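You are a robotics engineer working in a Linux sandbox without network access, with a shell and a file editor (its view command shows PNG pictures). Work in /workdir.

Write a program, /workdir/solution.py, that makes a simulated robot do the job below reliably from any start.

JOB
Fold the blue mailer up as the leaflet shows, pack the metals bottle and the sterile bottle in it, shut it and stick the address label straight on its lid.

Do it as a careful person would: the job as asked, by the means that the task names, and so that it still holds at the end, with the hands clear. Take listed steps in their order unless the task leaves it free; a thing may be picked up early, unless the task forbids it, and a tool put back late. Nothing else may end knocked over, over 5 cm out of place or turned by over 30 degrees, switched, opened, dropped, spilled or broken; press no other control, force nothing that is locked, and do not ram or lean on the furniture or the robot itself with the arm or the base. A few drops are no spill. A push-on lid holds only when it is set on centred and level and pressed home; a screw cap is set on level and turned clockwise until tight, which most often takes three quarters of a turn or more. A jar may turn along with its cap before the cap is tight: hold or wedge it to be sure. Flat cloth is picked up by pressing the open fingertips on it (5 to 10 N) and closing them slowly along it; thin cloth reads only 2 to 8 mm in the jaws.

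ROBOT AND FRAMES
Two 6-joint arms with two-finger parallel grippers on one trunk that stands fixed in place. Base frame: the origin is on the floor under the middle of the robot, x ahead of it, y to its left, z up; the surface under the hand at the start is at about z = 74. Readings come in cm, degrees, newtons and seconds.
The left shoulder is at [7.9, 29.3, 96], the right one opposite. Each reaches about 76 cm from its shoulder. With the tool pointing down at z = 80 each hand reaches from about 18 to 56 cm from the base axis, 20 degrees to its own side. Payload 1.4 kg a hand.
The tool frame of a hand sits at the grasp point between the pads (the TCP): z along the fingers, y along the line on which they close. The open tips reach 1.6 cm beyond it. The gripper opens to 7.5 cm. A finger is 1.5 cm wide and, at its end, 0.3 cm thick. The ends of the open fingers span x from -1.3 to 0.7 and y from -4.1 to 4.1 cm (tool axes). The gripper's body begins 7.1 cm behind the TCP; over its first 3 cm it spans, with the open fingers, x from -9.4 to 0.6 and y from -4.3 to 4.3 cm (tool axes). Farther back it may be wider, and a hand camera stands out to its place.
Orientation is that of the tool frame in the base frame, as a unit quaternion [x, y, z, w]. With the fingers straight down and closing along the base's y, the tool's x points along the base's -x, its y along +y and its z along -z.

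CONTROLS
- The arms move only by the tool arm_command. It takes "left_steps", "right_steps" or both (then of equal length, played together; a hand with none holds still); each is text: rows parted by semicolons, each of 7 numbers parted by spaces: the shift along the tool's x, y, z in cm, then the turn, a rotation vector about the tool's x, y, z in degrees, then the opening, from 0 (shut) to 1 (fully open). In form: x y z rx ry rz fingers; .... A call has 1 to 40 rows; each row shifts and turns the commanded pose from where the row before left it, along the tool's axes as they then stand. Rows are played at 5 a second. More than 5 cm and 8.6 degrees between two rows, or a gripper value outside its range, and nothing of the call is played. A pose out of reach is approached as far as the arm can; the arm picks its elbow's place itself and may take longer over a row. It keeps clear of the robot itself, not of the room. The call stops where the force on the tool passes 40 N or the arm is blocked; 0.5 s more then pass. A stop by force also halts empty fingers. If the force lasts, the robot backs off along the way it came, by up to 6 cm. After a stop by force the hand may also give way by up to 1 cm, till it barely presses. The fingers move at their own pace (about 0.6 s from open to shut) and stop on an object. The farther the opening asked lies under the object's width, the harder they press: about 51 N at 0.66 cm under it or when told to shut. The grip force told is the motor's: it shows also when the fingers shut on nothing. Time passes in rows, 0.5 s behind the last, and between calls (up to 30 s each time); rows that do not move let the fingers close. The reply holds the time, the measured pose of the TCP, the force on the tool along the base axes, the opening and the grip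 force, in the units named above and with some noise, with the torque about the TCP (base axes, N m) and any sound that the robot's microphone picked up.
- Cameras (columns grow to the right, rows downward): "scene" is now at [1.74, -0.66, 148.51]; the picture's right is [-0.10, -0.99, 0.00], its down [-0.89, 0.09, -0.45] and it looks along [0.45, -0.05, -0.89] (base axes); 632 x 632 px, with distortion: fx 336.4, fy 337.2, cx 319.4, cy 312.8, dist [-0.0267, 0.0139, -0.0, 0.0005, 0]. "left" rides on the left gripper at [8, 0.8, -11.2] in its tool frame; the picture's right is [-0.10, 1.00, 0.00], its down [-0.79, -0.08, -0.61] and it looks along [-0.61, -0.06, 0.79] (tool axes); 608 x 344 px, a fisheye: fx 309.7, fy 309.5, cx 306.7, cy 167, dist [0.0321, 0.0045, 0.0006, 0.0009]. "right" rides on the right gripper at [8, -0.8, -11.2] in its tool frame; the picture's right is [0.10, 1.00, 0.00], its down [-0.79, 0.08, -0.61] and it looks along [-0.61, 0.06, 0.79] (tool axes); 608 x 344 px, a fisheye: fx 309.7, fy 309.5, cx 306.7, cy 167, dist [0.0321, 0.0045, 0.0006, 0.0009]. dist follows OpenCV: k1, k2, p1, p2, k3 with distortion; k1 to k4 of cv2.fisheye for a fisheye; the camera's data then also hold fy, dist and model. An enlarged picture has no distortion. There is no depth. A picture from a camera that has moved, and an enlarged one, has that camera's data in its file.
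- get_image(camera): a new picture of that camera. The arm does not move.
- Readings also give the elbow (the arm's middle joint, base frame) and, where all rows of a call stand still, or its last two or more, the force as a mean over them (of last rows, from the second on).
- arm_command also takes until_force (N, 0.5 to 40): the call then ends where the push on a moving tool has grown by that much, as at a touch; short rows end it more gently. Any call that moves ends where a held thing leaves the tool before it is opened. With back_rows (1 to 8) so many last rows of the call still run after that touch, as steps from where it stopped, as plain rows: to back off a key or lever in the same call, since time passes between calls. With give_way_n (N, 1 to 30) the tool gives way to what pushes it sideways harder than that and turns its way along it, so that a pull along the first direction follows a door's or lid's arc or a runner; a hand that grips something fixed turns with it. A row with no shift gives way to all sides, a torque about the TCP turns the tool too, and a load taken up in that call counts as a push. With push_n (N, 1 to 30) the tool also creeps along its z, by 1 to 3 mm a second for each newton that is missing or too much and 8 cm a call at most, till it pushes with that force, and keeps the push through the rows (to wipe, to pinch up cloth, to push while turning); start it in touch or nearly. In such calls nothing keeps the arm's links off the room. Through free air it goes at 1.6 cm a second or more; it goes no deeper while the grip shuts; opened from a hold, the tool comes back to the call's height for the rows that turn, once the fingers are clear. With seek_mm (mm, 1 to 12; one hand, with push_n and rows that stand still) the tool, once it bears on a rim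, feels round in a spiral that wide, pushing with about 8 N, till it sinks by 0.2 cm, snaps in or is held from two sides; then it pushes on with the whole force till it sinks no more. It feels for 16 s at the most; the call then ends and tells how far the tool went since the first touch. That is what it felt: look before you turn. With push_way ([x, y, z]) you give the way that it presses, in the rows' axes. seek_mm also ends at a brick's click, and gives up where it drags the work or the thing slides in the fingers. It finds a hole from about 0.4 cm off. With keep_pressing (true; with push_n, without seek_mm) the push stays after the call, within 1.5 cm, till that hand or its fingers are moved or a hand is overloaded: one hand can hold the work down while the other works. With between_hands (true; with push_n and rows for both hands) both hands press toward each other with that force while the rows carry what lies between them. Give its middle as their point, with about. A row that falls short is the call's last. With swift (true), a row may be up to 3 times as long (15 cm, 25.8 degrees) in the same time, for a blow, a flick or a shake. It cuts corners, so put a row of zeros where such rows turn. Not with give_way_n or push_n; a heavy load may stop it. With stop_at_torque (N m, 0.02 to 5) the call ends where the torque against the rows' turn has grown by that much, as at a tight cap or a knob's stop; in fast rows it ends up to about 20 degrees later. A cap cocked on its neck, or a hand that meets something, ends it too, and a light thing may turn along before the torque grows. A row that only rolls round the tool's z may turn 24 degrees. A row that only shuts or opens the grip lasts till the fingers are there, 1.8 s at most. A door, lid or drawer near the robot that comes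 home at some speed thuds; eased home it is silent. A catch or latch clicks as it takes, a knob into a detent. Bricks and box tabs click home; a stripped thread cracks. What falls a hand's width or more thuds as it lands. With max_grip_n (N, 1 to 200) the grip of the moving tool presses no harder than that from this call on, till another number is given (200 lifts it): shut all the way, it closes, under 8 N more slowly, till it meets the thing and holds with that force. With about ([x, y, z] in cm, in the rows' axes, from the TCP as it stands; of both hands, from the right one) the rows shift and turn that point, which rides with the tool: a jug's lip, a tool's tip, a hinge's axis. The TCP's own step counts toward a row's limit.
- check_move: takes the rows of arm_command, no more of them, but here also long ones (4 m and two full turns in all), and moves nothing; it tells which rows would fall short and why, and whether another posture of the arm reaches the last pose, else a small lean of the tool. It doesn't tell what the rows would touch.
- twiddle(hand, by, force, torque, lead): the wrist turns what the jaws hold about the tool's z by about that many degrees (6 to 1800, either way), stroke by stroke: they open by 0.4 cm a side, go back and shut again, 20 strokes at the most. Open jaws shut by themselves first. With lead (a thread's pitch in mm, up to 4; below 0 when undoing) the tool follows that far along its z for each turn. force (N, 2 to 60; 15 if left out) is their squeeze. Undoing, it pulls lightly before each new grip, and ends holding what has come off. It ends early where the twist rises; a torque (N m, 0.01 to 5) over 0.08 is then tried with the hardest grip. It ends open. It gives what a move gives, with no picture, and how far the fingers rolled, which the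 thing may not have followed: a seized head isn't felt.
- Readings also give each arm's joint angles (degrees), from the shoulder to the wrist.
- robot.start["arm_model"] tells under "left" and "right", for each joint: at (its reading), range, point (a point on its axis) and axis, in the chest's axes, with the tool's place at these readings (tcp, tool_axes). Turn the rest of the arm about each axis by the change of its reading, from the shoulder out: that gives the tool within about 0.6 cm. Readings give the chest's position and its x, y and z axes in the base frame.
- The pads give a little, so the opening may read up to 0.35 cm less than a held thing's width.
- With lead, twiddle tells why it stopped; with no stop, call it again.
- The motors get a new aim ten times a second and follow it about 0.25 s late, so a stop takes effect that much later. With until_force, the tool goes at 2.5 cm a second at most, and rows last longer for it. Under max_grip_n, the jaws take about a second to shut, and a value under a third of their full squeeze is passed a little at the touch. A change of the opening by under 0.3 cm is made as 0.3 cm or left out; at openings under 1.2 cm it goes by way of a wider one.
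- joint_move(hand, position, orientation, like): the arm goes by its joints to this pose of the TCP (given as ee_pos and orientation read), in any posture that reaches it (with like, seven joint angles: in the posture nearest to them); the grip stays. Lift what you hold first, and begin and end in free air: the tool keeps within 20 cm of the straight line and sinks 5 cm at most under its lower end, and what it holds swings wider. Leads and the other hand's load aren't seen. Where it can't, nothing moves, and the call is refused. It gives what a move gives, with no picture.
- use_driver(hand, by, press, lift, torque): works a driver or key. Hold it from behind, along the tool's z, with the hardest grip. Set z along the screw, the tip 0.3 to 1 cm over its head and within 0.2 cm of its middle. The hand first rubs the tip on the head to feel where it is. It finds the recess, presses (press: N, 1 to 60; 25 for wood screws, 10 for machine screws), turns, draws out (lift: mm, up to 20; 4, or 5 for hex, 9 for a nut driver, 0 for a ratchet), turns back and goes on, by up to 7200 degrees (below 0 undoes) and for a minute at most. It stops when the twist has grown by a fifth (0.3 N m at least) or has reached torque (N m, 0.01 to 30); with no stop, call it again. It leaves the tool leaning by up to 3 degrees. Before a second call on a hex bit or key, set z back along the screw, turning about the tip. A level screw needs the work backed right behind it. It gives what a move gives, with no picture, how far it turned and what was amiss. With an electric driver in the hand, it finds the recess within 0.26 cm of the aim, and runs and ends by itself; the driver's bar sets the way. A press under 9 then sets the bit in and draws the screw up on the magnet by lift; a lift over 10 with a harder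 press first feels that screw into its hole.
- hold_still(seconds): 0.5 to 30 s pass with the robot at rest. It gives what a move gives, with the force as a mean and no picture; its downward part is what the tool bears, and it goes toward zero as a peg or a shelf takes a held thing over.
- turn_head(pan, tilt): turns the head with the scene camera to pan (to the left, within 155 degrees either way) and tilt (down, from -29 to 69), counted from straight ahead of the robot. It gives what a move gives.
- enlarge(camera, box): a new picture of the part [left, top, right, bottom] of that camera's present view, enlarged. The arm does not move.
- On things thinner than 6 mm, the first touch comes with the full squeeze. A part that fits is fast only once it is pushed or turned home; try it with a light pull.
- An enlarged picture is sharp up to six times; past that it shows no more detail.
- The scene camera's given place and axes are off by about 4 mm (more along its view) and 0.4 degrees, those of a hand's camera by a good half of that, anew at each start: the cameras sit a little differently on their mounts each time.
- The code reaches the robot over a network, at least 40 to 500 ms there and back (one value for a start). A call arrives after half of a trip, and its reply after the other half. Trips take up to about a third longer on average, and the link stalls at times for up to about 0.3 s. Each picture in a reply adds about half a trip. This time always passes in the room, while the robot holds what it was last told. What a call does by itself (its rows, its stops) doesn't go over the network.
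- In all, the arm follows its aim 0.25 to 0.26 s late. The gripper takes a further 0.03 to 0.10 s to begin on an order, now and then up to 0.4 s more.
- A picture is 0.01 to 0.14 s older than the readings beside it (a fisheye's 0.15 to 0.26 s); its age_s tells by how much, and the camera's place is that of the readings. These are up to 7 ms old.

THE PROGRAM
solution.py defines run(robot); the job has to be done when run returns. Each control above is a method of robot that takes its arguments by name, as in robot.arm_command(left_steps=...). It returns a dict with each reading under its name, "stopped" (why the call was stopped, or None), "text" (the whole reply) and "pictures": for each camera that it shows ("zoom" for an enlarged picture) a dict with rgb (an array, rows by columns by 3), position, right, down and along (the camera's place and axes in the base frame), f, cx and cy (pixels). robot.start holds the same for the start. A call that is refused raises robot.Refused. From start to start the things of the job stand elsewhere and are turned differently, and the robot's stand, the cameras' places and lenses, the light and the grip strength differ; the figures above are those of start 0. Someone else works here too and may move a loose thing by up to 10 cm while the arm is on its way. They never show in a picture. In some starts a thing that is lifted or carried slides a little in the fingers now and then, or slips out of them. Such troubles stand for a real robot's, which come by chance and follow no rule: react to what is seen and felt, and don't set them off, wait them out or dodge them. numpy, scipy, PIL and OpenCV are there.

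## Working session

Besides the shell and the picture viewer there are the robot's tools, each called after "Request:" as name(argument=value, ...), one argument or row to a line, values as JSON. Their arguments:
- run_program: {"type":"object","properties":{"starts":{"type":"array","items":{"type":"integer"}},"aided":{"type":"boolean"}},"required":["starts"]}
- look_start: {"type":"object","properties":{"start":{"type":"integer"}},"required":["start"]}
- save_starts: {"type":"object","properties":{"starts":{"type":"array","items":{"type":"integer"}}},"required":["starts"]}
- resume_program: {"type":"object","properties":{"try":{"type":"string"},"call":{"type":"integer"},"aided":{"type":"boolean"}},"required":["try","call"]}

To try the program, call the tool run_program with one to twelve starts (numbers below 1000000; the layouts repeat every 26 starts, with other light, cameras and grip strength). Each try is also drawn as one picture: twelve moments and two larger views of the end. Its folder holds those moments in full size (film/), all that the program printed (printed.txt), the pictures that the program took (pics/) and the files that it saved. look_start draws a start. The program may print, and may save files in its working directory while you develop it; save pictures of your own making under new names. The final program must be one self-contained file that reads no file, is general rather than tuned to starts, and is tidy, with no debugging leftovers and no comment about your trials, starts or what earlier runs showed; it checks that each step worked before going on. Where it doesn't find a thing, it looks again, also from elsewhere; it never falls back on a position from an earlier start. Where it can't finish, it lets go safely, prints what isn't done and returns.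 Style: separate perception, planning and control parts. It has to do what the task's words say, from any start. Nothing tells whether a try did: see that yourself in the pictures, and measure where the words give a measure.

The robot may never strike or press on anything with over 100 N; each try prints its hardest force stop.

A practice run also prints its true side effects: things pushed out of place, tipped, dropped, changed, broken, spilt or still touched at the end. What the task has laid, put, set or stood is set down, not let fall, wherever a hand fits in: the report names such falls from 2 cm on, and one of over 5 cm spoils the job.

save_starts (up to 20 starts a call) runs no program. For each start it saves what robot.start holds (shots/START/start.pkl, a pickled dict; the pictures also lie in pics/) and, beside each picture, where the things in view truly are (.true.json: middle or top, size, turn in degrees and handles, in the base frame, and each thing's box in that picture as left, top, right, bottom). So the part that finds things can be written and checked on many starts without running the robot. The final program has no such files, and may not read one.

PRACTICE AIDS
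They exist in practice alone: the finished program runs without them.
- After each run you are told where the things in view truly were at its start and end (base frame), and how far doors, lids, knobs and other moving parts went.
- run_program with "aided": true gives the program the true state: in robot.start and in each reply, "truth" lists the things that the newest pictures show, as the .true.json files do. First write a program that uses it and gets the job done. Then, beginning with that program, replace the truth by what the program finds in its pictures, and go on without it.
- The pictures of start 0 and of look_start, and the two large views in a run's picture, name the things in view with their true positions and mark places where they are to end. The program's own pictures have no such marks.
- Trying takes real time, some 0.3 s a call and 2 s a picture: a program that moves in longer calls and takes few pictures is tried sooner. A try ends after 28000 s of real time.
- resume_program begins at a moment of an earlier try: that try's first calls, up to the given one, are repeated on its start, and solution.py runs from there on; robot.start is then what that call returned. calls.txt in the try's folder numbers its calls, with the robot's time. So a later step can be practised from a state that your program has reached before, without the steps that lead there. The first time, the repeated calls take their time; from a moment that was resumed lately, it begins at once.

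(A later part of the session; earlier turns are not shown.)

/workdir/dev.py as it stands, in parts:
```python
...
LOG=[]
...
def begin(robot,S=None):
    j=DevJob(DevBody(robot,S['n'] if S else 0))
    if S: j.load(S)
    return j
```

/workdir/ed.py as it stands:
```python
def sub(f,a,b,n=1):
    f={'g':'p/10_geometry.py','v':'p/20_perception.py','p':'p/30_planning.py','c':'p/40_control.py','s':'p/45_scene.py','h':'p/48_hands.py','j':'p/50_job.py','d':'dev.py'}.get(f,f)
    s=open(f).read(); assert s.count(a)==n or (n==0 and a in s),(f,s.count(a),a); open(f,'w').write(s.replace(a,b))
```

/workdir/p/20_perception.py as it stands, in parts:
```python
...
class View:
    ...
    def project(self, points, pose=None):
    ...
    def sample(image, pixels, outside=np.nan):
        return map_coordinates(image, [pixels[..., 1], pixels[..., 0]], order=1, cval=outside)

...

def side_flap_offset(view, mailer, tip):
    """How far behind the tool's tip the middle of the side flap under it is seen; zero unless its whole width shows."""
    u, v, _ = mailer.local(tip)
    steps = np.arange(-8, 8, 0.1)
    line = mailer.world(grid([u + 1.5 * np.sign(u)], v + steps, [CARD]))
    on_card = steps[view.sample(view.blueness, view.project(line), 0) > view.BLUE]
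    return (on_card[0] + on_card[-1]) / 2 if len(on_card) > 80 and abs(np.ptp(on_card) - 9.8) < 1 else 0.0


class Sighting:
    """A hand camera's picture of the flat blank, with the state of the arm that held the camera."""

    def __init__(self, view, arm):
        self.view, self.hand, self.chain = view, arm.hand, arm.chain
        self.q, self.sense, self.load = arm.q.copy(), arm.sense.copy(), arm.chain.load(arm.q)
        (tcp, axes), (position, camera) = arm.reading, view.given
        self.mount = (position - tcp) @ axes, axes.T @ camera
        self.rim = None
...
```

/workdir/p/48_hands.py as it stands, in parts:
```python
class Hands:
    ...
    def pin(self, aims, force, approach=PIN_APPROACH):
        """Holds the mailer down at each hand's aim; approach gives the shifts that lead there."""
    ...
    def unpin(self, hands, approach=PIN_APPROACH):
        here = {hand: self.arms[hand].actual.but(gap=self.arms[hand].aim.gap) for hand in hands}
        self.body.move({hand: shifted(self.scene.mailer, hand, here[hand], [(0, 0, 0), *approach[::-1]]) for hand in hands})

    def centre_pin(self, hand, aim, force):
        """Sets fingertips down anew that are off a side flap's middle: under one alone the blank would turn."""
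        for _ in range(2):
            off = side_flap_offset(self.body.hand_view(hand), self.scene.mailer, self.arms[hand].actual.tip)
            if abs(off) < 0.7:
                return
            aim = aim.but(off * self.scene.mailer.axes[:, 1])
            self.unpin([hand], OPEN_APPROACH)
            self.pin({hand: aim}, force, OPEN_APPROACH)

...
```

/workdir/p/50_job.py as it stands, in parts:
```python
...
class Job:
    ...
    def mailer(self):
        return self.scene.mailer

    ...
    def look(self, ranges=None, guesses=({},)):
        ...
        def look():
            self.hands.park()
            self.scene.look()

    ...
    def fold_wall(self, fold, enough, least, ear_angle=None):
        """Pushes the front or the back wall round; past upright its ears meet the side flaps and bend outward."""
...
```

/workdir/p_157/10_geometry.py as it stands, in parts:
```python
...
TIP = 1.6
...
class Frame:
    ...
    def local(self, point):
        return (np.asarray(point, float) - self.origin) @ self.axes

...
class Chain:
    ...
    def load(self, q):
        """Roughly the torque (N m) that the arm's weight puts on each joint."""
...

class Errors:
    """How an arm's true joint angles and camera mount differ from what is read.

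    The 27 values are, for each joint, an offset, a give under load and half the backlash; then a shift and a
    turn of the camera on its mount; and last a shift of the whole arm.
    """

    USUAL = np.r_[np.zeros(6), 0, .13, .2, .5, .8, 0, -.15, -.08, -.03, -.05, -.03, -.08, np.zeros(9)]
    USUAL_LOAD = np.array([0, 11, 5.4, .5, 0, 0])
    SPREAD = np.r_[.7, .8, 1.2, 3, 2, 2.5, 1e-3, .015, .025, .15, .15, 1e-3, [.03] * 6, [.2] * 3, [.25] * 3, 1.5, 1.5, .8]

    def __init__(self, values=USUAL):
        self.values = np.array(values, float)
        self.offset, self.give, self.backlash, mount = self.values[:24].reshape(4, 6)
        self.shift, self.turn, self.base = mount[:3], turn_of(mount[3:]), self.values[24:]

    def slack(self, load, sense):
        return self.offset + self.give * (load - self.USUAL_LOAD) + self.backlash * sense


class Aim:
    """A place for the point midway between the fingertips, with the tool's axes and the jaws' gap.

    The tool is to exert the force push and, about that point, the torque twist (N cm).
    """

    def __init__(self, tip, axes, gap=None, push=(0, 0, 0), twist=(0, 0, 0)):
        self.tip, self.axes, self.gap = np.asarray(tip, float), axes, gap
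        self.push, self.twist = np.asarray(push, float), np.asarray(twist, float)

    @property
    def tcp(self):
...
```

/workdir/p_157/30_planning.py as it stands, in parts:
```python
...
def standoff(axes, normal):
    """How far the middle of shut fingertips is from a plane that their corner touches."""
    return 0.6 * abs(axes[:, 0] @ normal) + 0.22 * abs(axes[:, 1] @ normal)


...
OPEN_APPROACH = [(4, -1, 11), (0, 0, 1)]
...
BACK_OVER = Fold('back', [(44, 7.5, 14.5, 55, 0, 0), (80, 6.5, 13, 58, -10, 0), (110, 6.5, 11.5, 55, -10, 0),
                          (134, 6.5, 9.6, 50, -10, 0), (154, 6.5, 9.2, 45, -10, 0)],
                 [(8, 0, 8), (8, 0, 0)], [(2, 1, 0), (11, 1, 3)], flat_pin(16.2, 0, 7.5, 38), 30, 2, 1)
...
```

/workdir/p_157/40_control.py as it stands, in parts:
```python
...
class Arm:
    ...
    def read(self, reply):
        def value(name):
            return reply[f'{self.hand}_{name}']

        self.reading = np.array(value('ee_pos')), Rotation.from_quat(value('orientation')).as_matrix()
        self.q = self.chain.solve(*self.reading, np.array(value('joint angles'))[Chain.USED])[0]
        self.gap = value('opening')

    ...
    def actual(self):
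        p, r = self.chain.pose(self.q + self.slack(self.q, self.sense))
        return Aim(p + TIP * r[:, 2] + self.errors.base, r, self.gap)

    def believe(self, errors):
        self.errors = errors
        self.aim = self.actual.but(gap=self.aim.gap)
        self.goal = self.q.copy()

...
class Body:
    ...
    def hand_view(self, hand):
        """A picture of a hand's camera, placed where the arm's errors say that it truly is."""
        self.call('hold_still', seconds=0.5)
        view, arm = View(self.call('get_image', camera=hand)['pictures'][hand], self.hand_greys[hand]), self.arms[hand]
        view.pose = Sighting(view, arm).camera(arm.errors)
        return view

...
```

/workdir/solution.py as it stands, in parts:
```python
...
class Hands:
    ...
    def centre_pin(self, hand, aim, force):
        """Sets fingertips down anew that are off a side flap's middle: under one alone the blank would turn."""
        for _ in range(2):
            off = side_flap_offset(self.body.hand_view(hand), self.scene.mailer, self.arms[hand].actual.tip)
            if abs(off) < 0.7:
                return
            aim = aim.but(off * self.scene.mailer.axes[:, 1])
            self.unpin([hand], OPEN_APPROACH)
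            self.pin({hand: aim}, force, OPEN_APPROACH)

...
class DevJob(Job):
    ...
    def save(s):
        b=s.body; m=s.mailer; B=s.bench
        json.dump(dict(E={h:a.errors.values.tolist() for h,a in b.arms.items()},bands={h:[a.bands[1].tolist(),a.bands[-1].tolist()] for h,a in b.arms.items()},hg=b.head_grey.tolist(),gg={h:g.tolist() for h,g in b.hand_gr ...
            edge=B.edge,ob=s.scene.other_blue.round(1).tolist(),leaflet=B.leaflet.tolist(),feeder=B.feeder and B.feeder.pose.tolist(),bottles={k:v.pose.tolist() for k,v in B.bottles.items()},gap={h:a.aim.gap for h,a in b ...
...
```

Request:
resume_program(
  try="157_start317",
  call=320,
  aided=true,
)

```text
start 317: the program ran to its end; ended at 726 s after 43 calls; force stops 0; side effects: none; picture: runs/161_start317/film.png
truly, at the start (base frame, cm): blue mailer middle [44.2, -9.9, 74.1], turned 21.0 degrees; metals bottle middle [63.3, 6.9, 75.7], turned 6.0 degrees; blue mailer inside top [44.1, -9.5, 74.2], turned 21.0 degrees; sterile bottle middle [50.4, 18.4, 75.7], turned 141.0 degrees; address label middle [41.7, -38.7, 81.5], turned -121.0 degrees; blue mailer left front ear middle [36.2, -21.2, 74.1], turned to -0.0 degrees (shut 90.0, open 0.0); blue mailer left wall top middle [30.4, -15.3, 74.1], turned to 0.0 degrees (shut 90.0, open 0.0); blue mailer left inner wall middle [27.9, -16.3, 74.1], turned to 0.0 degrees (shut 90.0, open 0.0); blue mailer left outer wall middle [32.9, -14.3, 74.1], turned to -0.0 degrees (shut 90.0, open 0.0); blue mailer front wall middle [47.0, -17.1, 74.1], turned to 0.0 degrees (shut 90.0, open 0.0); blue mailer left back ear middle [30.6, -7.0, 74.1], turned to 0.0 degrees (shut 90.0, open 0.0); label feeder middle [45.3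, -40.9, 77.7], turned -121.0 degrees; blue mailer back wall middle [41.4, -2.6, 74.1], turned to -0.0 degrees (shut 90.0, open 0.0); blue mailer left lid wing middle [28.6, 0.9, 74.1], turned to 0.0 degrees (shut 90.0, open 0.0); blue mailer right front ear middle [57.8, -12.8, 74.1], turned to -0.0 degrees (shut 90.0, open 0.0); blue mailer lid middle [38.6, 4.5, 74.1], turned to -0.0 degrees (shut 90.0, open 0.0)
truly, at the end (base frame, cm): blue mailer middle [38.4, 5.5, 74.1], turned -85.0 degrees; metals bottle middle [46.0, 51.9, 75.7], turned 89.0 degrees; blue mailer inside top [38.8, 5.6, 74.2], turned -85.0 degrees; sterile bottle middle [32.8, 51.8, 75.7], turned 88.0 degrees; address label middle [41.7, -38.7, 81.5], turned -121.0 degrees; blue mailer right inner wall middle [39.8, -11.9, 74.1], turned to -0.0 degrees (shut 90.0, open 0.0); blue mailer right front ear middle [33.3, -6.5, 76.4], turned to -17.2 degrees (shut 90.0, open 0.0); blue mailer left lid wing middle [43.0, 16.5, 84.5], turned to 14.5 degrees (shut 90.0, open 0.0); blue mailer left inner wall middle [37.0, 23.0, 74.1], turned to 1.0 degrees (shut 90.0, open 0.0); blue mailer right lid wing middle [45.1, -4.6, 84.5], turned to 1.4 degrees (shut 90.0, open 0.0); blue mailer left front ear middle [31.4, 16.5, 76.4], turned to -17.4 degrees (shut 90.0, open 0.0); blue mailer right wall top middle [39.6, -9.3, 74.1], turned to 0.6 degrees (shut 90.0, open 0.0); blue mailer left wall top middle [37.2, 20.3, 74.1], turned to -1.0 degrees (shut 90.0, open 0.0); blue mailer right outer wall middle [39.4, -6.5, 74.1], turned to 0.0 degrees (shut 90.0, open 0.0); blue mailer left outer wall middle [37.5, 17.6, 74.1], turned to 0.1 degrees (shut 90.0, open 0.0); blue mailer left back ear middle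 [43.1, 17.6, 76.4], turned to -4.3 degrees (shut 90.0, open 0.0)
truly, parts that move: blue mailer left front ear turns from 90 (shut) to 0 (open) degrees: -0 at the start, -17.5 to -0 on the way, -17.4 at the end; blue mailer left wall top turns from 90 (shut) to 0 (open) degrees: 0 at the start, -1 to 2.7 on the way, -1 at the end; blue mailer left inner wall turns from 90 (shut) to 0 (open) degrees: 0 at the start, 0 to 2.2 on the way, 1 at the end; blue mailer left outer wall turns from 90 (shut) to 0 (open) degrees: -0 at the start, -6.1 to 5.8 on the way, 0.1 at the end; blue mailer front wall turns from 90 (shut) to 0 (open) degrees: 0 at the start, 0 to 87.5 on the way, 86.9 at the end; blue mailer left back ear turns from 90 (shut) to 0 (open) degrees: 0 at the start, -28.1 to 19.6 on the way, -4.3 at the end; blue mailer back wall turns from 90 (shut) to 0 (open) degrees: -0 at the start, -0 to 153.8 on the way, 86.4 at the end; blue mailer left lid wing turns from 90 (shut) to 0 (open) degrees: 0 at the start, 0 to 19.6 on the way, 14.5 at the end
off 1.30 n99 width 9.8 tip -17.2 -1.0 blue 0.32
[ 2.2  0.2 -0.5]
off 1.65 n94 width 9.3 tip -16.1 0.4 blue 0.31
off 0.10 n95 width 9.4 tip -16.0 2.0 blue 0.31
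 look#333 (38.2 6.0 -86)d[-0.2  0.5]-1 ov0.97 back=86? LBE=-4 LW=14 RBE=-12?
```

```bash
cd /workdir && cat p_157/[0-9]*.py > solution.py; cut -c1-170 runs/161_start317/log.txt; python3 - <<'E'
from PIL import Image
import glob,re
F=sorted(glob.glob('runs/161_start317/off*.png'),key=lambda f:int(re.findall(r'off(\d+)',f)[0]))[:3]
S=Image.new('RGB',(608*len(F),344))
for i,f in enumerate(F): S.paste(Image.open(f),(608*i,0))
S.save('t.png')
E
```

```text
 look#299 (38.2 6.0 -85)d[-0.2  0.5]-0 ov0.98 LFE=-17(-26) LW=20(5) RW=0(9)
   317  L[-16.   2.   1.]7.5/0 <39 F[ 2.  0. 26.] R[15.5 12.8 14.5]0.0/41 <55 F[ 0. -1. -1.] | [0.5 0.1] 0 back=48? LBE=20
   318  L[-16.   2.   1.]7.5/0 <39 F[ 1.  0. 27.] R[15.6 12.8  5.5]0.0/41 <55 F[-1. -5.  1.] | [0.5 0.1] 0 back=48? LBE=20
   319  L[-16.1   2.    1. ]7.5/0 <39 F[ 1.  0. 26.] R[ 8.  11.5  7. ]0.0/41 <56 F[ 2.  8. -0.] | [0.4 0.1] 0 back=59 LBE=20
   320  L[-16.1   2.    1. ]7.5/0 <39 F[-0.  1. 26.] R[6.4 9.9 7.5]0.0/41 <57 F[ 1.  7. -1.] | [0.4 0.1] 0 back=66 LBE=20
   321  L[-16.1   2.    1. ]7.5/0 <39 F[ 1.  0. 26.] R[6.7 7.5 7.1]0.0/41 <58 F[-1.  7. -2.] | [0.5 0.1] 0 back=78 LBE=20
   322  L[-16.   2.   1.]7.5/0 <39 F[ 0.  1. 27.] R[6.6 5.4 6.8]0.0/41 <56 F[-0.  5. -2.] | [0.5 0.1] 0 back=97 LBE=19
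   323  L[-16.   2.   1.]7.5/0 <39 F[ 1.  1. 26.] R[6.5 2.6 5.9]0.0/40 <55 F[-0.  6. -2.] | [0.5 0.1] 0 back=122 LBE=13
   324  L[-16.   2.   1.]7.5/0 <39 F[ 2.  0. 26.] R[6.3 1.9 4.6]0.0/41 <53 F[1. 1. 3.] | [0.5 0.1] 0 back=133 LBE=7
   325  L[-16.   2.   1.]7.5/0 <39 F[ 0. -0. 27.] R[6.4 2.1 3.5]0.0/41 <51 F[ 0. -2.  4.] | [0.5 0.1] 0 back=141 RBE=-3
   326  L[-16.   2.   1.]7.5/0 <39 F[ 1.  2. 26.] R[6.4 1.9 3.1]0.0/40 <50 F[-0.  5.  7.] | [0.5 0.1] 0 back=147 LBE=-8 RBE=-9
   327  L[-16.   2.   1.]7.5/0 <39 F[ 1.  0. 26.] R[6.3 1.7 2.8]0.0/40 <48 F[2. 2. 9.] | [0.5 0.1] 0 back=152 LBE=-22 RBE=-21
   328  L[-16.   2.   1.]7.5/0 <39 F[ 1.  0. 25.] R[6.3 1.7 2.6]0.0/40 <47 F[ 1.  2. 11.] | [0.5 0.1] 0 back=154 LBE=-28 RBE=-27
   329  L[-16.   2.   1.]7.5/0 <39 F[ 1.  0. 26.] R[17.6  8.9 10.7]0.0/41 <58 F[-2. -6.  0.] | [0.5 0.1] 0 back=154? LBE=-4 RBE=-12
 push_round#316-329 right back [0. 0. 0.] off [-0.3  0.2  0.4]
 look#333 (38.2 6.0 -86)d[-0.2  0.5]-1 ov0.97 back=86? LBE=-4 LW=14 RBE=-12?
```

View /workdir/t.png

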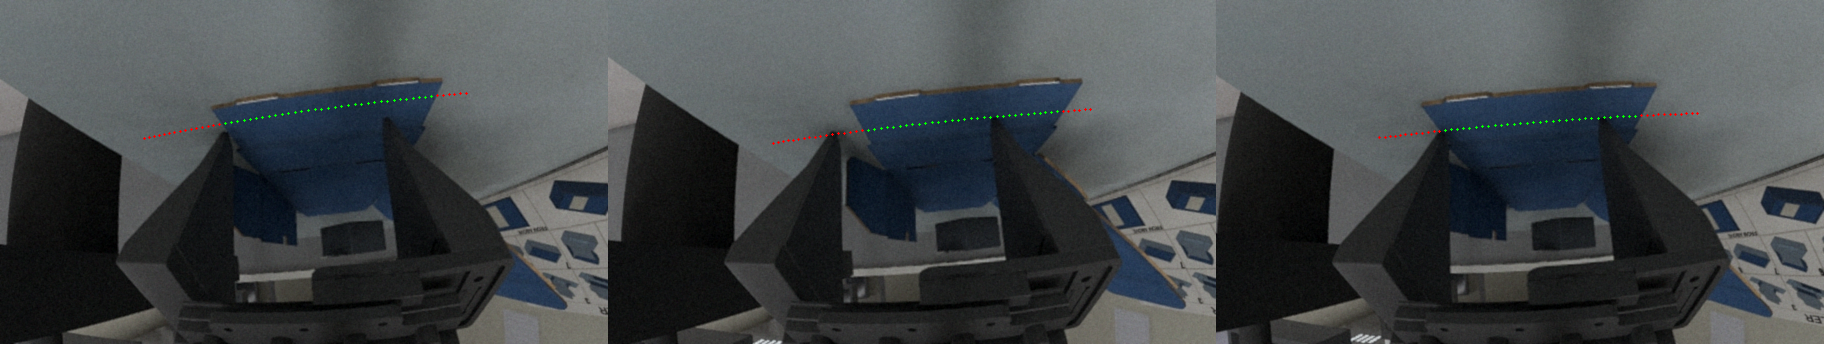

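```bash
cd /workdir && grep -n "^def standoff\|^TIP" p/*.py; cat > e162.py <<'E'
exec(open('ed.py').read())
s=open('p/20_perception.py').read(); a=s.index('def side_flap_offset'); b=s.index('class Sighting')
open('p/20_perception.py','w').write(s[:a]+'''def side_flap_offset(view, mailer, tcp, axes):
    """How far behind the fingertips' middle that of the side flap under them lies; zero unless its whole width is seen.

    The tool's pose is the one that was read with the hand's picture, so the arm's errors drop out.
    """
    middle = tcp + TIP * axes[:, 2] - standoff(axes, Z) * Z
    outward = np.sign(mailer.local(middle)[0]) * mailer.axes[:, 0]
    backward = np.sign(axes[:, 1] @ mailer.axes[:, 1]) * axes[:, 1]
    steps = np.arange(-8, 8, 0.1)
    pixels = view.project(middle + 1.5 * outward + np.outer(steps, backward), view.given)
    on_card = steps[view.sample(view.blueness, pixels, 0) > view.BLUE]
    return (on_card[0] + on_card[-1]) / 2 if len(on_card) > 80 and abs(np.ptp(on_card) - 9.8) < 1 else 0.0


'''+s[b:])
sub('h','self.scene.mailer, self.arms[hand].actual.tip)\n            if abs(off)','self.scene.mailer, *self.arms[hand].reading)\n            if abs(off)')
E
python3 e162.py; grep -n "self.reading =" p/40_control.py
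python3 - <<'E'
import json
S=json.load(open('runs/158_start317/state0290.json'))
S['m'][:3]=[38.4,5.5,-85]; S['bottles']['sterile bottle'][0]=32.8
open('exp/_r.py','w').write('S=%r\n'%S+'''
_off=side_flap_offset
def side_flap_offset(view,mailer,tcp,axes):
    keep=[]; pr=view.project
    def proj(*a): keep.append(pr(*a)); return keep[-1]
    view.project=proj; r=_off(view,mailer,tcp,axes); px=keep[0]; st=np.arange(-8,8,.1)
    b=view.sample(view.blueness,px,0); on=st[b>view.BLUE]
    im=view.rgb.clip(0,255).astype(np.uint8)[:,:,::-1].copy()
    for p,k in zip(px[::3],b[::3]): cv2.circle(im,tuple(map(int,p)),1,(0,255,0) if k>view.BLUE else (0,0,255),-1)
    cv2.imwrite('off%d.png'%len(LOG),im)
    print('off %.2f n%d width %.1f blue %.2f'%(r,len(on),np.ptp(on) if len(on) else 0,np.median(b))); LOG.append('')
    return r
def run(robot):
    global DETAIL
    j=begin(robot,S); b=j.body
    side_flap_offset(b.hand_view('left'),j.mailer,*b.arms['left'].reading)
    j.hands.unpin(['left'],OPEN_APPROACH); j.look()
    a=b.arms['right']; e=Errors(a.errors.values.copy()); e.base[0]-=1.2; a.believe(e)
    aim=BACK_OVER.pin(j.mailer,'right'); j.hands.pin({'right':aim},30,OPEN_APPROACH); j.hands.centre_pin('right',aim,30); j.hands.unpin(['right'],OPEN_APPROACH)
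    e=Errors(a.errors.values.copy()); e.base[0]+=1.2; a.believe(e); j.look()
    a=b.arms['left']; e=Errors(a.errors.values.copy()); e.base[0]+=1.7; a.believe(e)
    j.fold_wall(BACK_OVER,83,76,-25); print(LOG[-1])
''')
E
./b.sh exp/_r.py
```

```text
p/10_geometry.py:28:TIP = 1.6
p/30_planning.py:7:def standoff(axes, normal):
p/30_planning.py:319:TIPPED_APPROACH = [(0, 2.5, 15), (0, 2.2, 5), (0, 0.7, 2.5), (0, 0, 1)]
34:        self.reading = np.array(value('ee_pos')), Rotation.from_quat(value('orientation')).as_matrix()
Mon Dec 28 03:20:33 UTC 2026
```

Request:
resume_program(
  try="157_start317",
  call=320,
  aided=true,
)

```text
start 317: the program ran to its end; ended at 764 s after 66 calls; force stops 0; side effects: none; picture: runs/162_start317/film.png
truly, at the start (base frame, cm): blue mailer middle [44.2, -9.9, 74.1], turned 21.0 degrees; metals bottle middle [63.3, 6.9, 75.7], turned 6.0 degrees; blue mailer inside top [44.1, -9.5, 74.2], turned 21.0 degrees; sterile bottle middle [50.4, 18.4, 75.7], turned 141.0 degrees; address label middle [41.7, -38.7, 81.5], turned -121.0 degrees; blue mailer left front ear middle [36.2, -21.2, 74.1], turned to -0.0 degrees (shut 90.0, open 0.0); blue mailer left wall top middle [30.4, -15.3, 74.1], turned to 0.0 degrees (shut 90.0, open 0.0); blue mailer left inner wall middle [27.9, -16.3, 74.1], turned to 0.0 degrees (shut 90.0, open 0.0); blue mailer left outer wall middle [32.9, -14.3, 74.1], turned to -0.0 degrees (shut 90.0, open 0.0); blue mailer front wall middle [47.0, -17.1, 74.1], turned to 0.0 degrees (shut 90.0, open 0.0); blue mailer left back ear middle [30.6, -7.0, 74.1], turned to 0.0 degrees (shut 90.0, open 0.0); label feeder middle [45.3, -40.9, 77.7], turned -121.0 degrees; blue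 mailer back wall middle [41.4, -2.6, 74.1], turned to -0.0 degrees (shut 90.0, open 0.0); blue mailer left lid wing middle [28.6, 0.9, 74.1], turned to 0.0 degrees (shut 90.0, open 0.0); blue mailer right front ear middle [57.8, -12.8, 74.1], turned to -0.0 degrees (shut 90.0, open 0.0); blue mailer lid middle [38.6, 4.5, 74.1], turned to -0.0 degrees (shut 90.0, open 0.0)
truly, at the end (base frame, cm): blue mailer middle [38.4, 5.5, 74.1], turned -85.0 degrees; metals bottle middle [46.0, 51.9, 75.7], turned 89.0 degrees; blue mailer inside top [38.8, 5.6, 74.2], turned -85.0 degrees; sterile bottle middle [32.8, 51.8, 75.7], turned 88.0 degrees; address label middle [41.7, -38.7, 81.5], turned -121.0 degrees; blue mailer right inner wall middle [39.9, -11.9, 74.1], turned to 0.5 degrees (shut 90.0, open 0.0); blue mailer left lid wing middle [43.4, 16.6, 84.5], turned to -2.1 degrees (shut 90.0, open 0.0); blue mailer right front ear middle [33.3, -6.5, 76.4], turned to -17.1 degrees (shut 90.0, open 0.0); blue mailer left inner wall middle [37.0, 23.0, 74.1], turned to 1.0 degrees (shut 90.0, open 0.0); blue mailer right lid wing middle [45.0, -4.6, 84.5], turned to 1.3 degrees (shut 90.0, open 0.0); blue mailer right wall top middle [39.6, -9.3, 74.1], turned to 0.1 degrees (shut 90.0, open 0.0); blue mailer left front ear middle [31.4, 16.5, 76.4], turned to -17.2 degrees (shut 90.0, open 0.0); blue mailer left wall top middle [37.2, 20.3, 74.1], turned to -1.0 degrees (shut 90.0, open 0.0); blue mailer right outer wall middle [39.4, -6.5, 74.1], turned to 0.0 degrees (shut 90.0, open 0.0); blue mailer left outer wall middle [37.4, 17.6, 74.1], turned to 0.1 degrees (shut 90.0, open 0.0); blue mailer left back ear middle [43.0, 17.6, 76.4], turned to -3.2 degrees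 (shut 90.0, open 0.0)
truly, parts that move: blue mailer left front ear turns from 90 (shut) to 0 (open) degrees: -0 at the start, -17.2 to -0 on the way, -17.2 at the end; blue mailer left wall top turns from 90 (shut) to 0 (open) degrees: 0 at the start, -1 to 3.2 on the way, -1 at the end; blue mailer left inner wall turns from 90 (shut) to 0 (open) degrees: 0 at the start, 0 to 2.6 on the way, 1 at the end; blue mailer left outer wall turns from 90 (shut) to 0 (open) degrees: -0 at the start, -6 to 5.4 on the way, 0.1 at the end; blue mailer front wall turns from 90 (shut) to 0 (open) degrees: 0 at the start, 0 to 87.5 on the way, 87.5 at the end; blue mailer left back ear turns from 90 (shut) to 0 (open) degrees: 0 at the start, -25.3 to 19.6 on the way, -3.2 at the end; blue mailer back wall turns from 90 (shut) to 0 (open) degrees: -0 at the start, -0 to 151.9 on the way, 86.8 at the end; blue mailer left lid wing turns from 90 (shut) to 0 (open) degrees: 0 at the start, -2.1 to 19.6 on the way, -2.1 at the end
off 1.05 n96 width 9.5 blue 0.32
off -1.00 n101 width 10.0 blue 0.32
off -0.20 n101 width 10.0 blue 0.32
off 2.00 n97 width 9.6 blue 0.32
off 0.10 n97 width 9.6 blue 0.31
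 look#356 (38.2 6.0 -85)d[-0.2  0.5]-0 ov0.97 back=87? LBE=-3 LW=-2 RBE=-10?
```

```bash
cd /workdir && cat p_157/[0-9]*.py > solution.py; cut -c1-170 runs/162_start317/log.txt; python3 - <<'E'
from PIL import Image
import glob,re
F=sorted(glob.glob('runs/162_start317/off*.png'),key=lambda f:int(re.findall(r'off(\d+)',f)[0]))[:6]
S=Image.new('RGB',(500*3,220*2))
for i,f in enumerate(F): S.paste(Image.open(f).crop((54,30,554,250)),(500*(i%3),220*(i//3)))
S.save('t.png')
E
```

```text
 look#299 (38.2 6.0 -85)d[-0.2  0.5]-0 ov0.98 LFE=-17(-26) LW=20(5) RW=0(9)
 look#319 (38.2 6.1 -85)d[-0.2  0.5]-0 ov0.98 LW=20(9)
 push_round#336-352 right back [0. 0. 0.] off [ 1.4 -0.2 -0.2]
 look#356 (38.2 6.0 -85)d[-0.2  0.5]-0 ov0.97 back=87? LBE=-3 LW=-2 RBE=-10?
```

View /workdir/t.png

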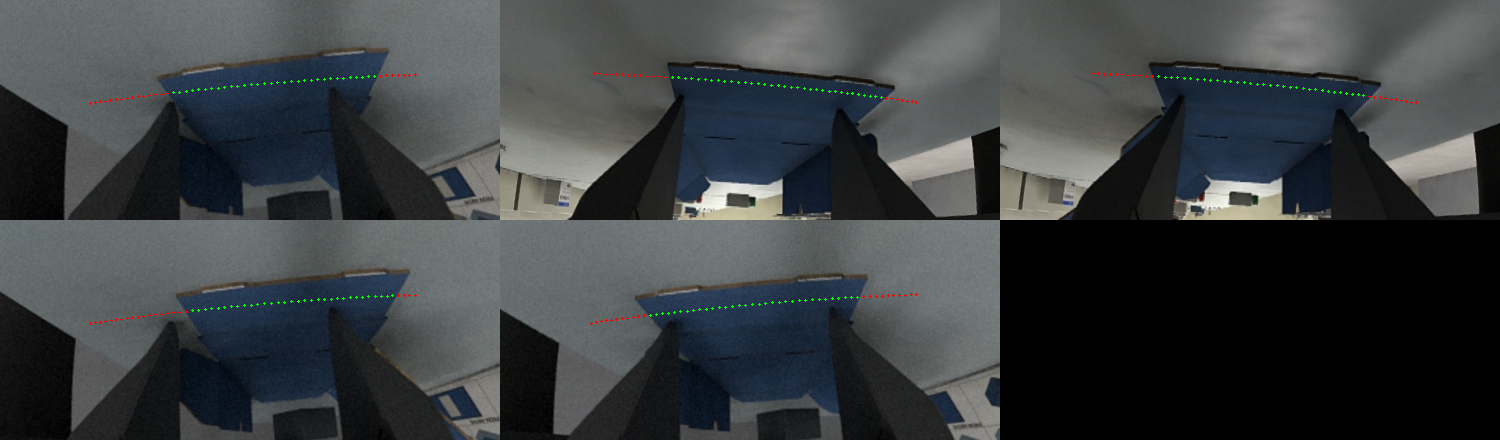

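```bash
cd /workdir && sed -n 1,16p p/30_planning.py; sed -n 24,34p p/10_geometry.py; sed -n 150,159p p/10_geometry.py
```

```text
# ======================================================================================================
# Planning
# ======================================================================================================

def standoff(axes, normal):
    """How far the middle of shut fingertips is from a plane that their corner touches."""
    return 0.6 * abs(axes[:, 0] @ normal) + 0.22 * abs(axes[:, 1] @ normal)


def across(hand, inward, forward=28.0):
    """Tool axes with the jaws' faces parallel to the side creases, leaning back from the lid."""
    return rot(Y, SIDE[hand] * inward) @ attitude(hand, 0, forward)


TABLE = 74.0
HANDS = ('left', 'right')
SIDE = {'left': -1, 'right': 1}
OTHER = {'left': 'right', 'right': 'left'}
TIP = 1.6
JAW = 7.5


class Trouble(Exception):
    """A step did not work."""

LID_TOP = 5.1
LABEL_PLACE = 2.0
FACING = -90.0


def grid(*ranges):
    return np.array(list(itertools.product(*ranges)), float)


class Frame:
```

```bash
cd /workdir && cat > e163.py <<'E'
exec(open('ed.py').read())
F='''def standoff(axes, normal):
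    """How far the middle of shut fingertips is from a plane that their corner touches."""
    return 0.6 * abs(axes[:, 0] @ normal) + 0.22 * abs(axes[:, 1] @ normal)


'''
sub('p',F,'')
sub('g','class Aim:\n' if '\n\nclass Aim:\n' in open('p/10_geometry.py').read() else 'class Errors:\n', F+('class Aim:\n' if '\n\nclass Aim:\n' in open('p/10_geometry.py').read() else 'class Errors:\n'))
sub('h','if abs(off) < 0.7:','if abs(off) < 0.6:')
E
python3 e163.py; cat p/[0-9]*.py > solution.py; python3 -m py_compile solution.py && cp -r p p_163; diff <(cat p_157/[0-9]*.py) solution.py; awk 'length>132' solution.py | wc -l
```

```text
369a370,374
> def standoff(axes, normal):
>     """How far the middle of shut fingertips is from a plane that their corner touches."""
>     return 0.6 * abs(axes[:, 0] @ normal) + 0.22 * abs(axes[:, 1] @ normal)
> 
> 
688a694,707
> def side_flap_offset(view, mailer, tcp, axes):
>     """How far behind the fingertips' middle that of the side flap under them lies; zero unless its whole width is seen.
> 
>     The tool's pose is the one that was read with the hand's picture, so the arm's errors drop out.
>     """
>     middle = tcp + TIP * axes[:, 2] - standoff(axes, Z) * Z
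>     outward = np.sign(mailer.local(middle)[0]) * mailer.axes[:, 0]
>     backward = np.sign(axes[:, 1] @ mailer.axes[:, 1]) * axes[:, 1]
>     steps = np.arange(-8, 8, 0.1)
>     pixels = view.project(middle + 1.5 * outward + np.outer(steps, backward), view.given)
>     on_card = steps[view.sample(view.blueness, pixels, 0) > view.BLUE]
>     return (on_card[0] + on_card[-1]) / 2 if len(on_card) > 80 and abs(np.ptp(on_card) - 9.8) < 1 else 0.0
> 
> 
915,919d933
< def standoff(axes, normal):
<     """How far the middle of shut fingertips is from a plane that their corner touches."""
<     return 0.6 * abs(axes[:, 0] @ normal) + 0.22 * abs(axes[:, 1] @ normal)
< 
< 
2142a2157,2166
>     def centre_pin(self, hand, aim, force):
>         """Sets fingertips down anew that are off a side flap's middle: under one alone the blank would turn."""
>         for _ in range(2):
>             off = side_flap_offset(self.body.hand_view(hand), self.scene.mailer, *self.arms[hand].reading)
>             if abs(off) < 0.6:
>                 return
>             aim = aim.but(off * self.scene.mailer.axes[:, 1])
>             self.unpin([hand], OPEN_APPROACH)
>             self.pin({hand: aim}, force, OPEN_APPROACH)
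> 
2670a2695,2696
>             if fold is BACK_OVER:
>                 self.hands.centre_pin(other, fold.pin(self.mailer, other), fold.force)
0
```

Request:
run_program(
  starts=[321,322,323,324,325,326,327,328,329,330,331,343],
)

```text
start 321: the program ran to its end; ended at 1422 s after 669 calls; force stops 0; side effects: none; picture: runs/163_start321/film.png
truly, at the start (base frame, cm): blue mailer middle [49.9, -2.5, 74.1], turned 109.0 degrees; metals bottle middle [53.2, 35.5, 75.7], turned 3.0 degrees; blue mailer inside top [49.5, -2.7, 74.2], turned 109.0 degrees; sterile bottle middle [48.8, 25.1, 75.7], turned -111.0 degrees; address label middle [48.9, -29.6, 81.5], turned -120.0 degrees; blue mailer tuck flap middle [28.2, -9.8, 74.1], turned to -0.0 degrees (shut 90.0, open 0.0); blue mailer lid middle [35.2, -7.5, 74.1], turned to -0.0 degrees (shut 90.0, open 0.0); blue mailer left lid wing middle [38.4, -17.6, 74.1], turned to 0.0 degrees (shut 90.0, open 0.0); blue mailer right inner wall middle [44.3, 14.1, 74.1], turned to 0.0 degrees (shut 90.0, open 0.0); blue mailer right wall top middle [45.2, 11.5, 74.1], turned to 0.0 degrees (shut 90.0, open 0.0); blue mailer back wall middle [42.5, -5.0, 74.1], turned to -0.0 degrees (shut 90.0, open 0.0); blue mailer right back ear middle [38.9, 6.1, 74.1], turned to 0.0 degrees (shut 90.0, open 0.0); blue mailer right lid wing middle [31.6, 2.5, 74.1], turned to 0.0 degrees (shut 90.0, open 0.0); blue mailer right outer wall middle [46.0, 8.9, 74.1], turned to 0.0 degrees (shut 90.0, open 0.0); blue mailer left back ear middle [46.3, -16.0, 74.1], turned to 0.0 degrees (shut 90.0, open 0.0); blue mailer right front ear middle [53.4, 10.9, 74.1], turned to -0.0 degrees (shut 90.0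, open 0.0)
truly, at the end (base frame, cm): blue mailer middle [40.8, 9.4, 74.1], turned -92.0 degrees; metals bottle middle [41.7, 12.0, 75.9], turned -90.0 degrees; address label middle [40.9, 7.5, 79.1], turned -93.0 degrees; blue mailer left wall top middle [41.1, 18.8, 79.1], turned to 90.5 degrees (shut 90.0, open 0.0); blue mailer left front ear middle [38.1, 18.9, 76.5], turned to 89.5 degrees (shut 90.0, open 0.0); blue mailer left outer wall middle [41.1, 19.0, 76.6], turned to 89.5 degrees (shut 90.0, open 0.0); blue mailer left lid wing middle [41.0, 18.1, 77.1], turned to 92.5 degrees (shut 90.0, open 0.0); blue mailer left inner wall middle [41.1, 18.5, 76.6], turned to 88.6 degrees (shut 90.0, open 0.0); label feeder middle [52.6, -31.8, 77.7], turned -120.0 degrees; blue mailer front wall middle [35.4, 9.6, 76.6], turned to 89.3 degrees (shut 90.0, open 0.0); blue mailer tuck flap middle [35.6, 9.6, 76.5], turned to 88.4 degrees (shut 90.0, open 0.0); blue mailer lid middle [40.8, 9.4, 78.9], turned to 91.1 degrees (shut 90.0, open 0.0); blue mailer back wall middle [46.0, 9.2, 76.6], turned to 91.2 degrees (shut 90.0, open 0.0)
truly, parts that move: blue mailer tuck flap turns from 90 (shut) to 0 (open) degrees: -0 at the start, -1.4 to 125.6 on the way, 88.4 at the end; blue mailer lid turns from 90 (shut) to 0 (open) degrees: -0 at the start, -8.6 to 91.5 on the way, 91.1 at the end; blue mailer left lid wing turns from 90 (shut) to 0 (open) degrees: 0 at the start, -0.7 to 172 on the way, 92.5 at the end; blue mailer right inner wall turns from 90 (shut) to 0 (open) degrees: 0 at the start, -0.1 to 126 on the way, 93.4 at the end; blue mailer right wall top turns from 90 (shut) to 0 (open) degrees: 0 at the start, -0.1 to 90.9 on the way, 85.8 at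 the end; blue mailer back wall turns from 90 (shut) to 0 (open) degrees: -0 at the start, -0.2 to 155.3 on the way, 91.2 at the end; blue mailer right back ear turns from 90 (shut) to 0 (open) degrees: 0 at the start, -33.9 to 149.7 on the way, 89.5 at the end; blue mailer right lid wing turns from 90 (shut) to 0 (open) degrees: 0 at the start, 0 to 172 on the way, 98.6 at the end

start 322: the program ran to its end; ended at 1412 s after 638 calls; force stops 0; side effects: none; picture: runs/163_start322/film.png
truly, at the start (base frame, cm): blue mailer middle [45.6, 2.5, 74.1], turned -151.0 degrees; metals bottle middle [55.8, 28.7, 75.7], turned 78.0 degrees; blue mailer inside top [45.8, 2.2, 74.2], turned -151.0 degrees; sterile bottle middle [41.6, 26.9, 75.7], turned -163.0 degrees; address label middle [57.6, -40.4, 81.5], turned -97.0 degrees; blue mailer right inner wall middle [30.2, -5.9, 74.1], turned to 0.0 degrees (shut 90.0, open 0.0); blue mailer right wall top middle [32.6, -4.6, 74.1], turned to 0.0 degrees (shut 90.0, open 0.0); blue mailer right outer wall middle [35.0, -3.3, 74.1], turned to -0.0 degrees (shut 90.0, open 0.0); blue mailer right back ear middle [39.1, -9.8, 74.1], turned to 0.0 degrees (shut 90.0, open 0.0); blue mailer right front ear middle [31.7, 3.6, 74.1], turned to -0.0 degrees (shut 90.0, open 0.0); blue mailer right lid wing middle [43.8, -16.3, 74.1], turned to 0.0 degrees (shut 90.0, open 0.0); blue mailer back wall middle [49.3, -4.3, 74.1], turned to -0.0 degrees (shut 90.0, open 0.0); blue mailer front wall middle [41.9, 9.3, 74.1], turned to 0.0 degrees (shut 90.0, open 0.0); blue mailer lid middle [53.0, -11.1, 74.1], turned to -0.0 degrees (shut 90.0, open 0.0); blue mailer tuck flap middle [56.5, -17.6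, 74.1], turned to -0.0 degrees (shut 90.0, open 0.0); blue mailer left back ear middle [59.5, 1.4, 74.1], turned to 0.0 degrees (shut 90.0, open 0.0)
truly, at the end (base frame, cm): blue mailer middle [41.9, -0.7, 74.1], turned -93.0 degrees; metals bottle middle [42.7, -3.6, 75.9], turned 87.0 degrees; sterile bottle middle [42.4, 2.2, 75.9], turned -93.0 degrees; address label middle [42.0, -3.3, 79.0], turned -93.0 degrees; blue mailer right wall top middle [41.5, -10.1, 79.1], turned to 95.5 degrees (shut 90.0, open 0.0); blue mailer right front ear middle [38.5, -9.9, 76.5], turned to 89.5 degrees (shut 90.0, open 0.0); blue mailer right outer wall middle [41.5, -10.3, 76.6], turned to 89.5 degrees (shut 90.0, open 0.0); blue mailer right inner wall middle [41.5, -9.8, 76.6], turned to 83.6 degrees (shut 90.0, open 0.0); blue mailer right lid wing middle [41.4, -9.3, 77.1], turned to 92.8 degrees (shut 90.0, open 0.0); blue mailer left wall top middle [42.4, 8.7, 79.1], turned to 84.6 degrees (shut 90.0, open 0.0); blue mailer left front ear middle [39.3, 8.8, 76.5], turned to 89.5 degrees (shut 90.0, open 0.0); blue mailer left outer wall middle [42.4, 8.9, 76.6], turned to 89.5 degrees (shut 90.0, open 0.0); label feeder middle [61.9, -40.9, 77.7], turned -97.0 degrees; blue mailer left inner wall middle [42.4, 8.4, 76.7], turned to 94.6 degrees (shut 90.0, open 0.0); blue mailer left lid wing middle [42.2, 7.7, 77.1], turned to 101.3 degrees (shut 90.0, open 0.0)
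truly, parts that move: blue mailer right inner wall turns from 90 (shut) to 0 (open) degrees: 0 at the start, 0 to 107.2 on the way, 83.6 at the end; blue mailer right wall top turns from 90 (shut) to 0 (open) degrees: 0 at the start, -1.3 to 103.7 on the way, 95.5 at the end; blue mailer right outer wall turns from 90 (shut) to 0 (open) degrees: -0 at the start, -6.3 to 90.6 on the way, 89.5 at the end; blue mailer right back ear turns from 90 (shut) to 0 (open) degrees: 0 at the start, -29.6 to 144.4 on the way, 89.5 at the end; blue mailer right front ear turns from 90 (shut) to 0 (open) degrees: -0 at the start, -8.4 to 148.2 on the way, 89.5 at the end; blue mailer right lid wing turns from 90 (shut) to 0 (open) degrees: 0 at the start, -0.4 to 172 on the way, 92.8 at the end; blue mailer back wall turns from 90 (shut) to 0 (open) degrees: -0 at the start, -0.5 to 154.4 on the way, 91.2 at the end; blue mailer front wall turns from 90 (shut) to 0 (open) degrees: 0 at the start, 0 to 141.7 on the way, 89.3 at the end

start 323: the program ran to its end; ended at 1644 s after 746 calls; force stops 0; side effects: none; picture: runs/163_start323/film.png
truly, at the start (base frame, cm): blue mailer middle [49.0, 23.0, 74.1], turned -150.0 degrees; metals bottle middle [44.3, 42.3, 75.7], turned -173.0 degrees; blue mailer inside top [49.2, 22.7, 74.2], turned -150.0 degrees; sterile bottle middle [62.5, 44.5, 75.7], turned 169.0 degrees; address label middle [52.5, -17.0, 81.5], turned -126.0 degrees; blue mailer right inner wall middle [33.9, 14.1, 74.1], turned to 0.0 degrees (shut 90.0, open 0.0); blue mailer right wall top middle [36.2, 15.5, 74.1], turned to 0.0 degrees (shut 90.0, open 0.0); blue mailer right back ear middle [42.8, 10.5, 74.1], turned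 to 0.0 degrees (shut 90.0, open 0.0); blue mailer right outer wall middle [38.6, 16.9, 74.1], turned to 0.0 degrees (shut 90.0, open 0.0); blue mailer right lid wing middle [47.8, 4.1, 74.1], turned to 0.0 degrees (shut 90.0, open 0.0); blue mailer right front ear middle [35.1, 23.7, 74.1], turned to -0.0 degrees (shut 90.0, open 0.0); blue mailer back wall middle [52.9, 16.3, 74.1], turned to -0.0 degrees (shut 90.0, open 0.0); blue mailer lid middle [56.8, 9.7, 74.1], turned to -0.0 degrees (shut 90.0, open 0.0); label feeder middle [55.9, -19.5, 77.7], turned -126.0 degrees; blue mailer tuck flap middle [60.6, 3.3, 74.1], turned to -0.0 degrees (shut 90.0, open 0.0); blue mailer front wall middle [45.1, 29.7, 74.1], turned to 0.0 degrees (shut 90.0, open 0.0)
truly, at the end (base frame, cm): blue mailer middle [42.4, -0.8, 74.1], turned -91.0 degrees; address label middle [42.5, -3.2, 79.0], turned -91.0 degrees; blue mailer right wall top middle [42.2, -10.1, 79.1], turned to 89.1 degrees (shut 90.0, open 0.0); blue mailer right front ear middle [39.1, -10.1, 76.5], turned to 89.5 degrees (shut 90.0, open 0.0); blue mailer right outer wall middle [42.2, -10.4, 76.6], turned to 89.5 degrees (shut 90.0, open 0.0); blue mailer right inner wall middle [42.2, -9.9, 76.7], turned to 90.0 degrees (shut 90.0, open 0.0); blue mailer right lid wing middle [42.1, -9.4, 77.1], turned to 94.6 degrees (shut 90.0, open 0.0); blue mailer left wall top middle [42.6, 8.6, 79.1], turned to 84.2 degrees (shut 90.0, open 0.0); blue mailer left front ear middle [39.5, 8.7, 76.5], turned to 89.5 degrees (shut 90.0, open 0.0); blue mailer left outer wall middle [42.6, 8.8, 76.6], turned to 89.5 degrees (shut 90.0, open 0.0); label feeder middle [55.9, -19.5, 77.7], turned -126.0 degrees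; blue mailer left inner wall middle [42.6, 8.3, 76.7], turned to 95.0 degrees (shut 90.0, open 0.0); blue mailer left lid wing middle [42.4, 7.6, 77.1], turned to 103.1 degrees (shut 90.0, open 0.0)
truly, parts that move: blue mailer right inner wall turns from 90 (shut) to 0 (open) degrees: 0 at the start, -0.1 to 102 on the way, 90 at the end; blue mailer right wall top turns from 90 (shut) to 0 (open) degrees: 0 at the start, -1.3 to 101.1 on the way, 89.1 at the end; blue mailer right back ear turns from 90 (shut) to 0 (open) degrees: 0 at the start, -28.1 to 149.1 on the way, 89.5 at the end; blue mailer right outer wall turns from 90 (shut) to 0 (open) degrees: 0 at the start, -0.1 to 90.6 on the way, 89.5 at the end; blue mailer right lid wing turns from 90 (shut) to 0 (open) degrees: 0 at the start, -9.4 to 172 on the way, 94.6 at the end; blue mailer right front ear turns from 90 (shut) to 0 (open) degrees: -0 at the start, -5.4 to 153.8 on the way, 89.5 at the end; blue mailer back wall turns from 90 (shut) to 0 (open) degrees: -0 at the start, -0.1 to 154.3 on the way, 91.2 at the end; blue mailer lid turns from 90 (shut) to 0 (open) degrees: -0 at the start, -7.6 to 91.3 on the way, 91.1 at the end

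start 324: the program ran to its end; ended at 1712 s after 758 calls; force stops 0; side effects: none; picture: runs/163_start324/film.png
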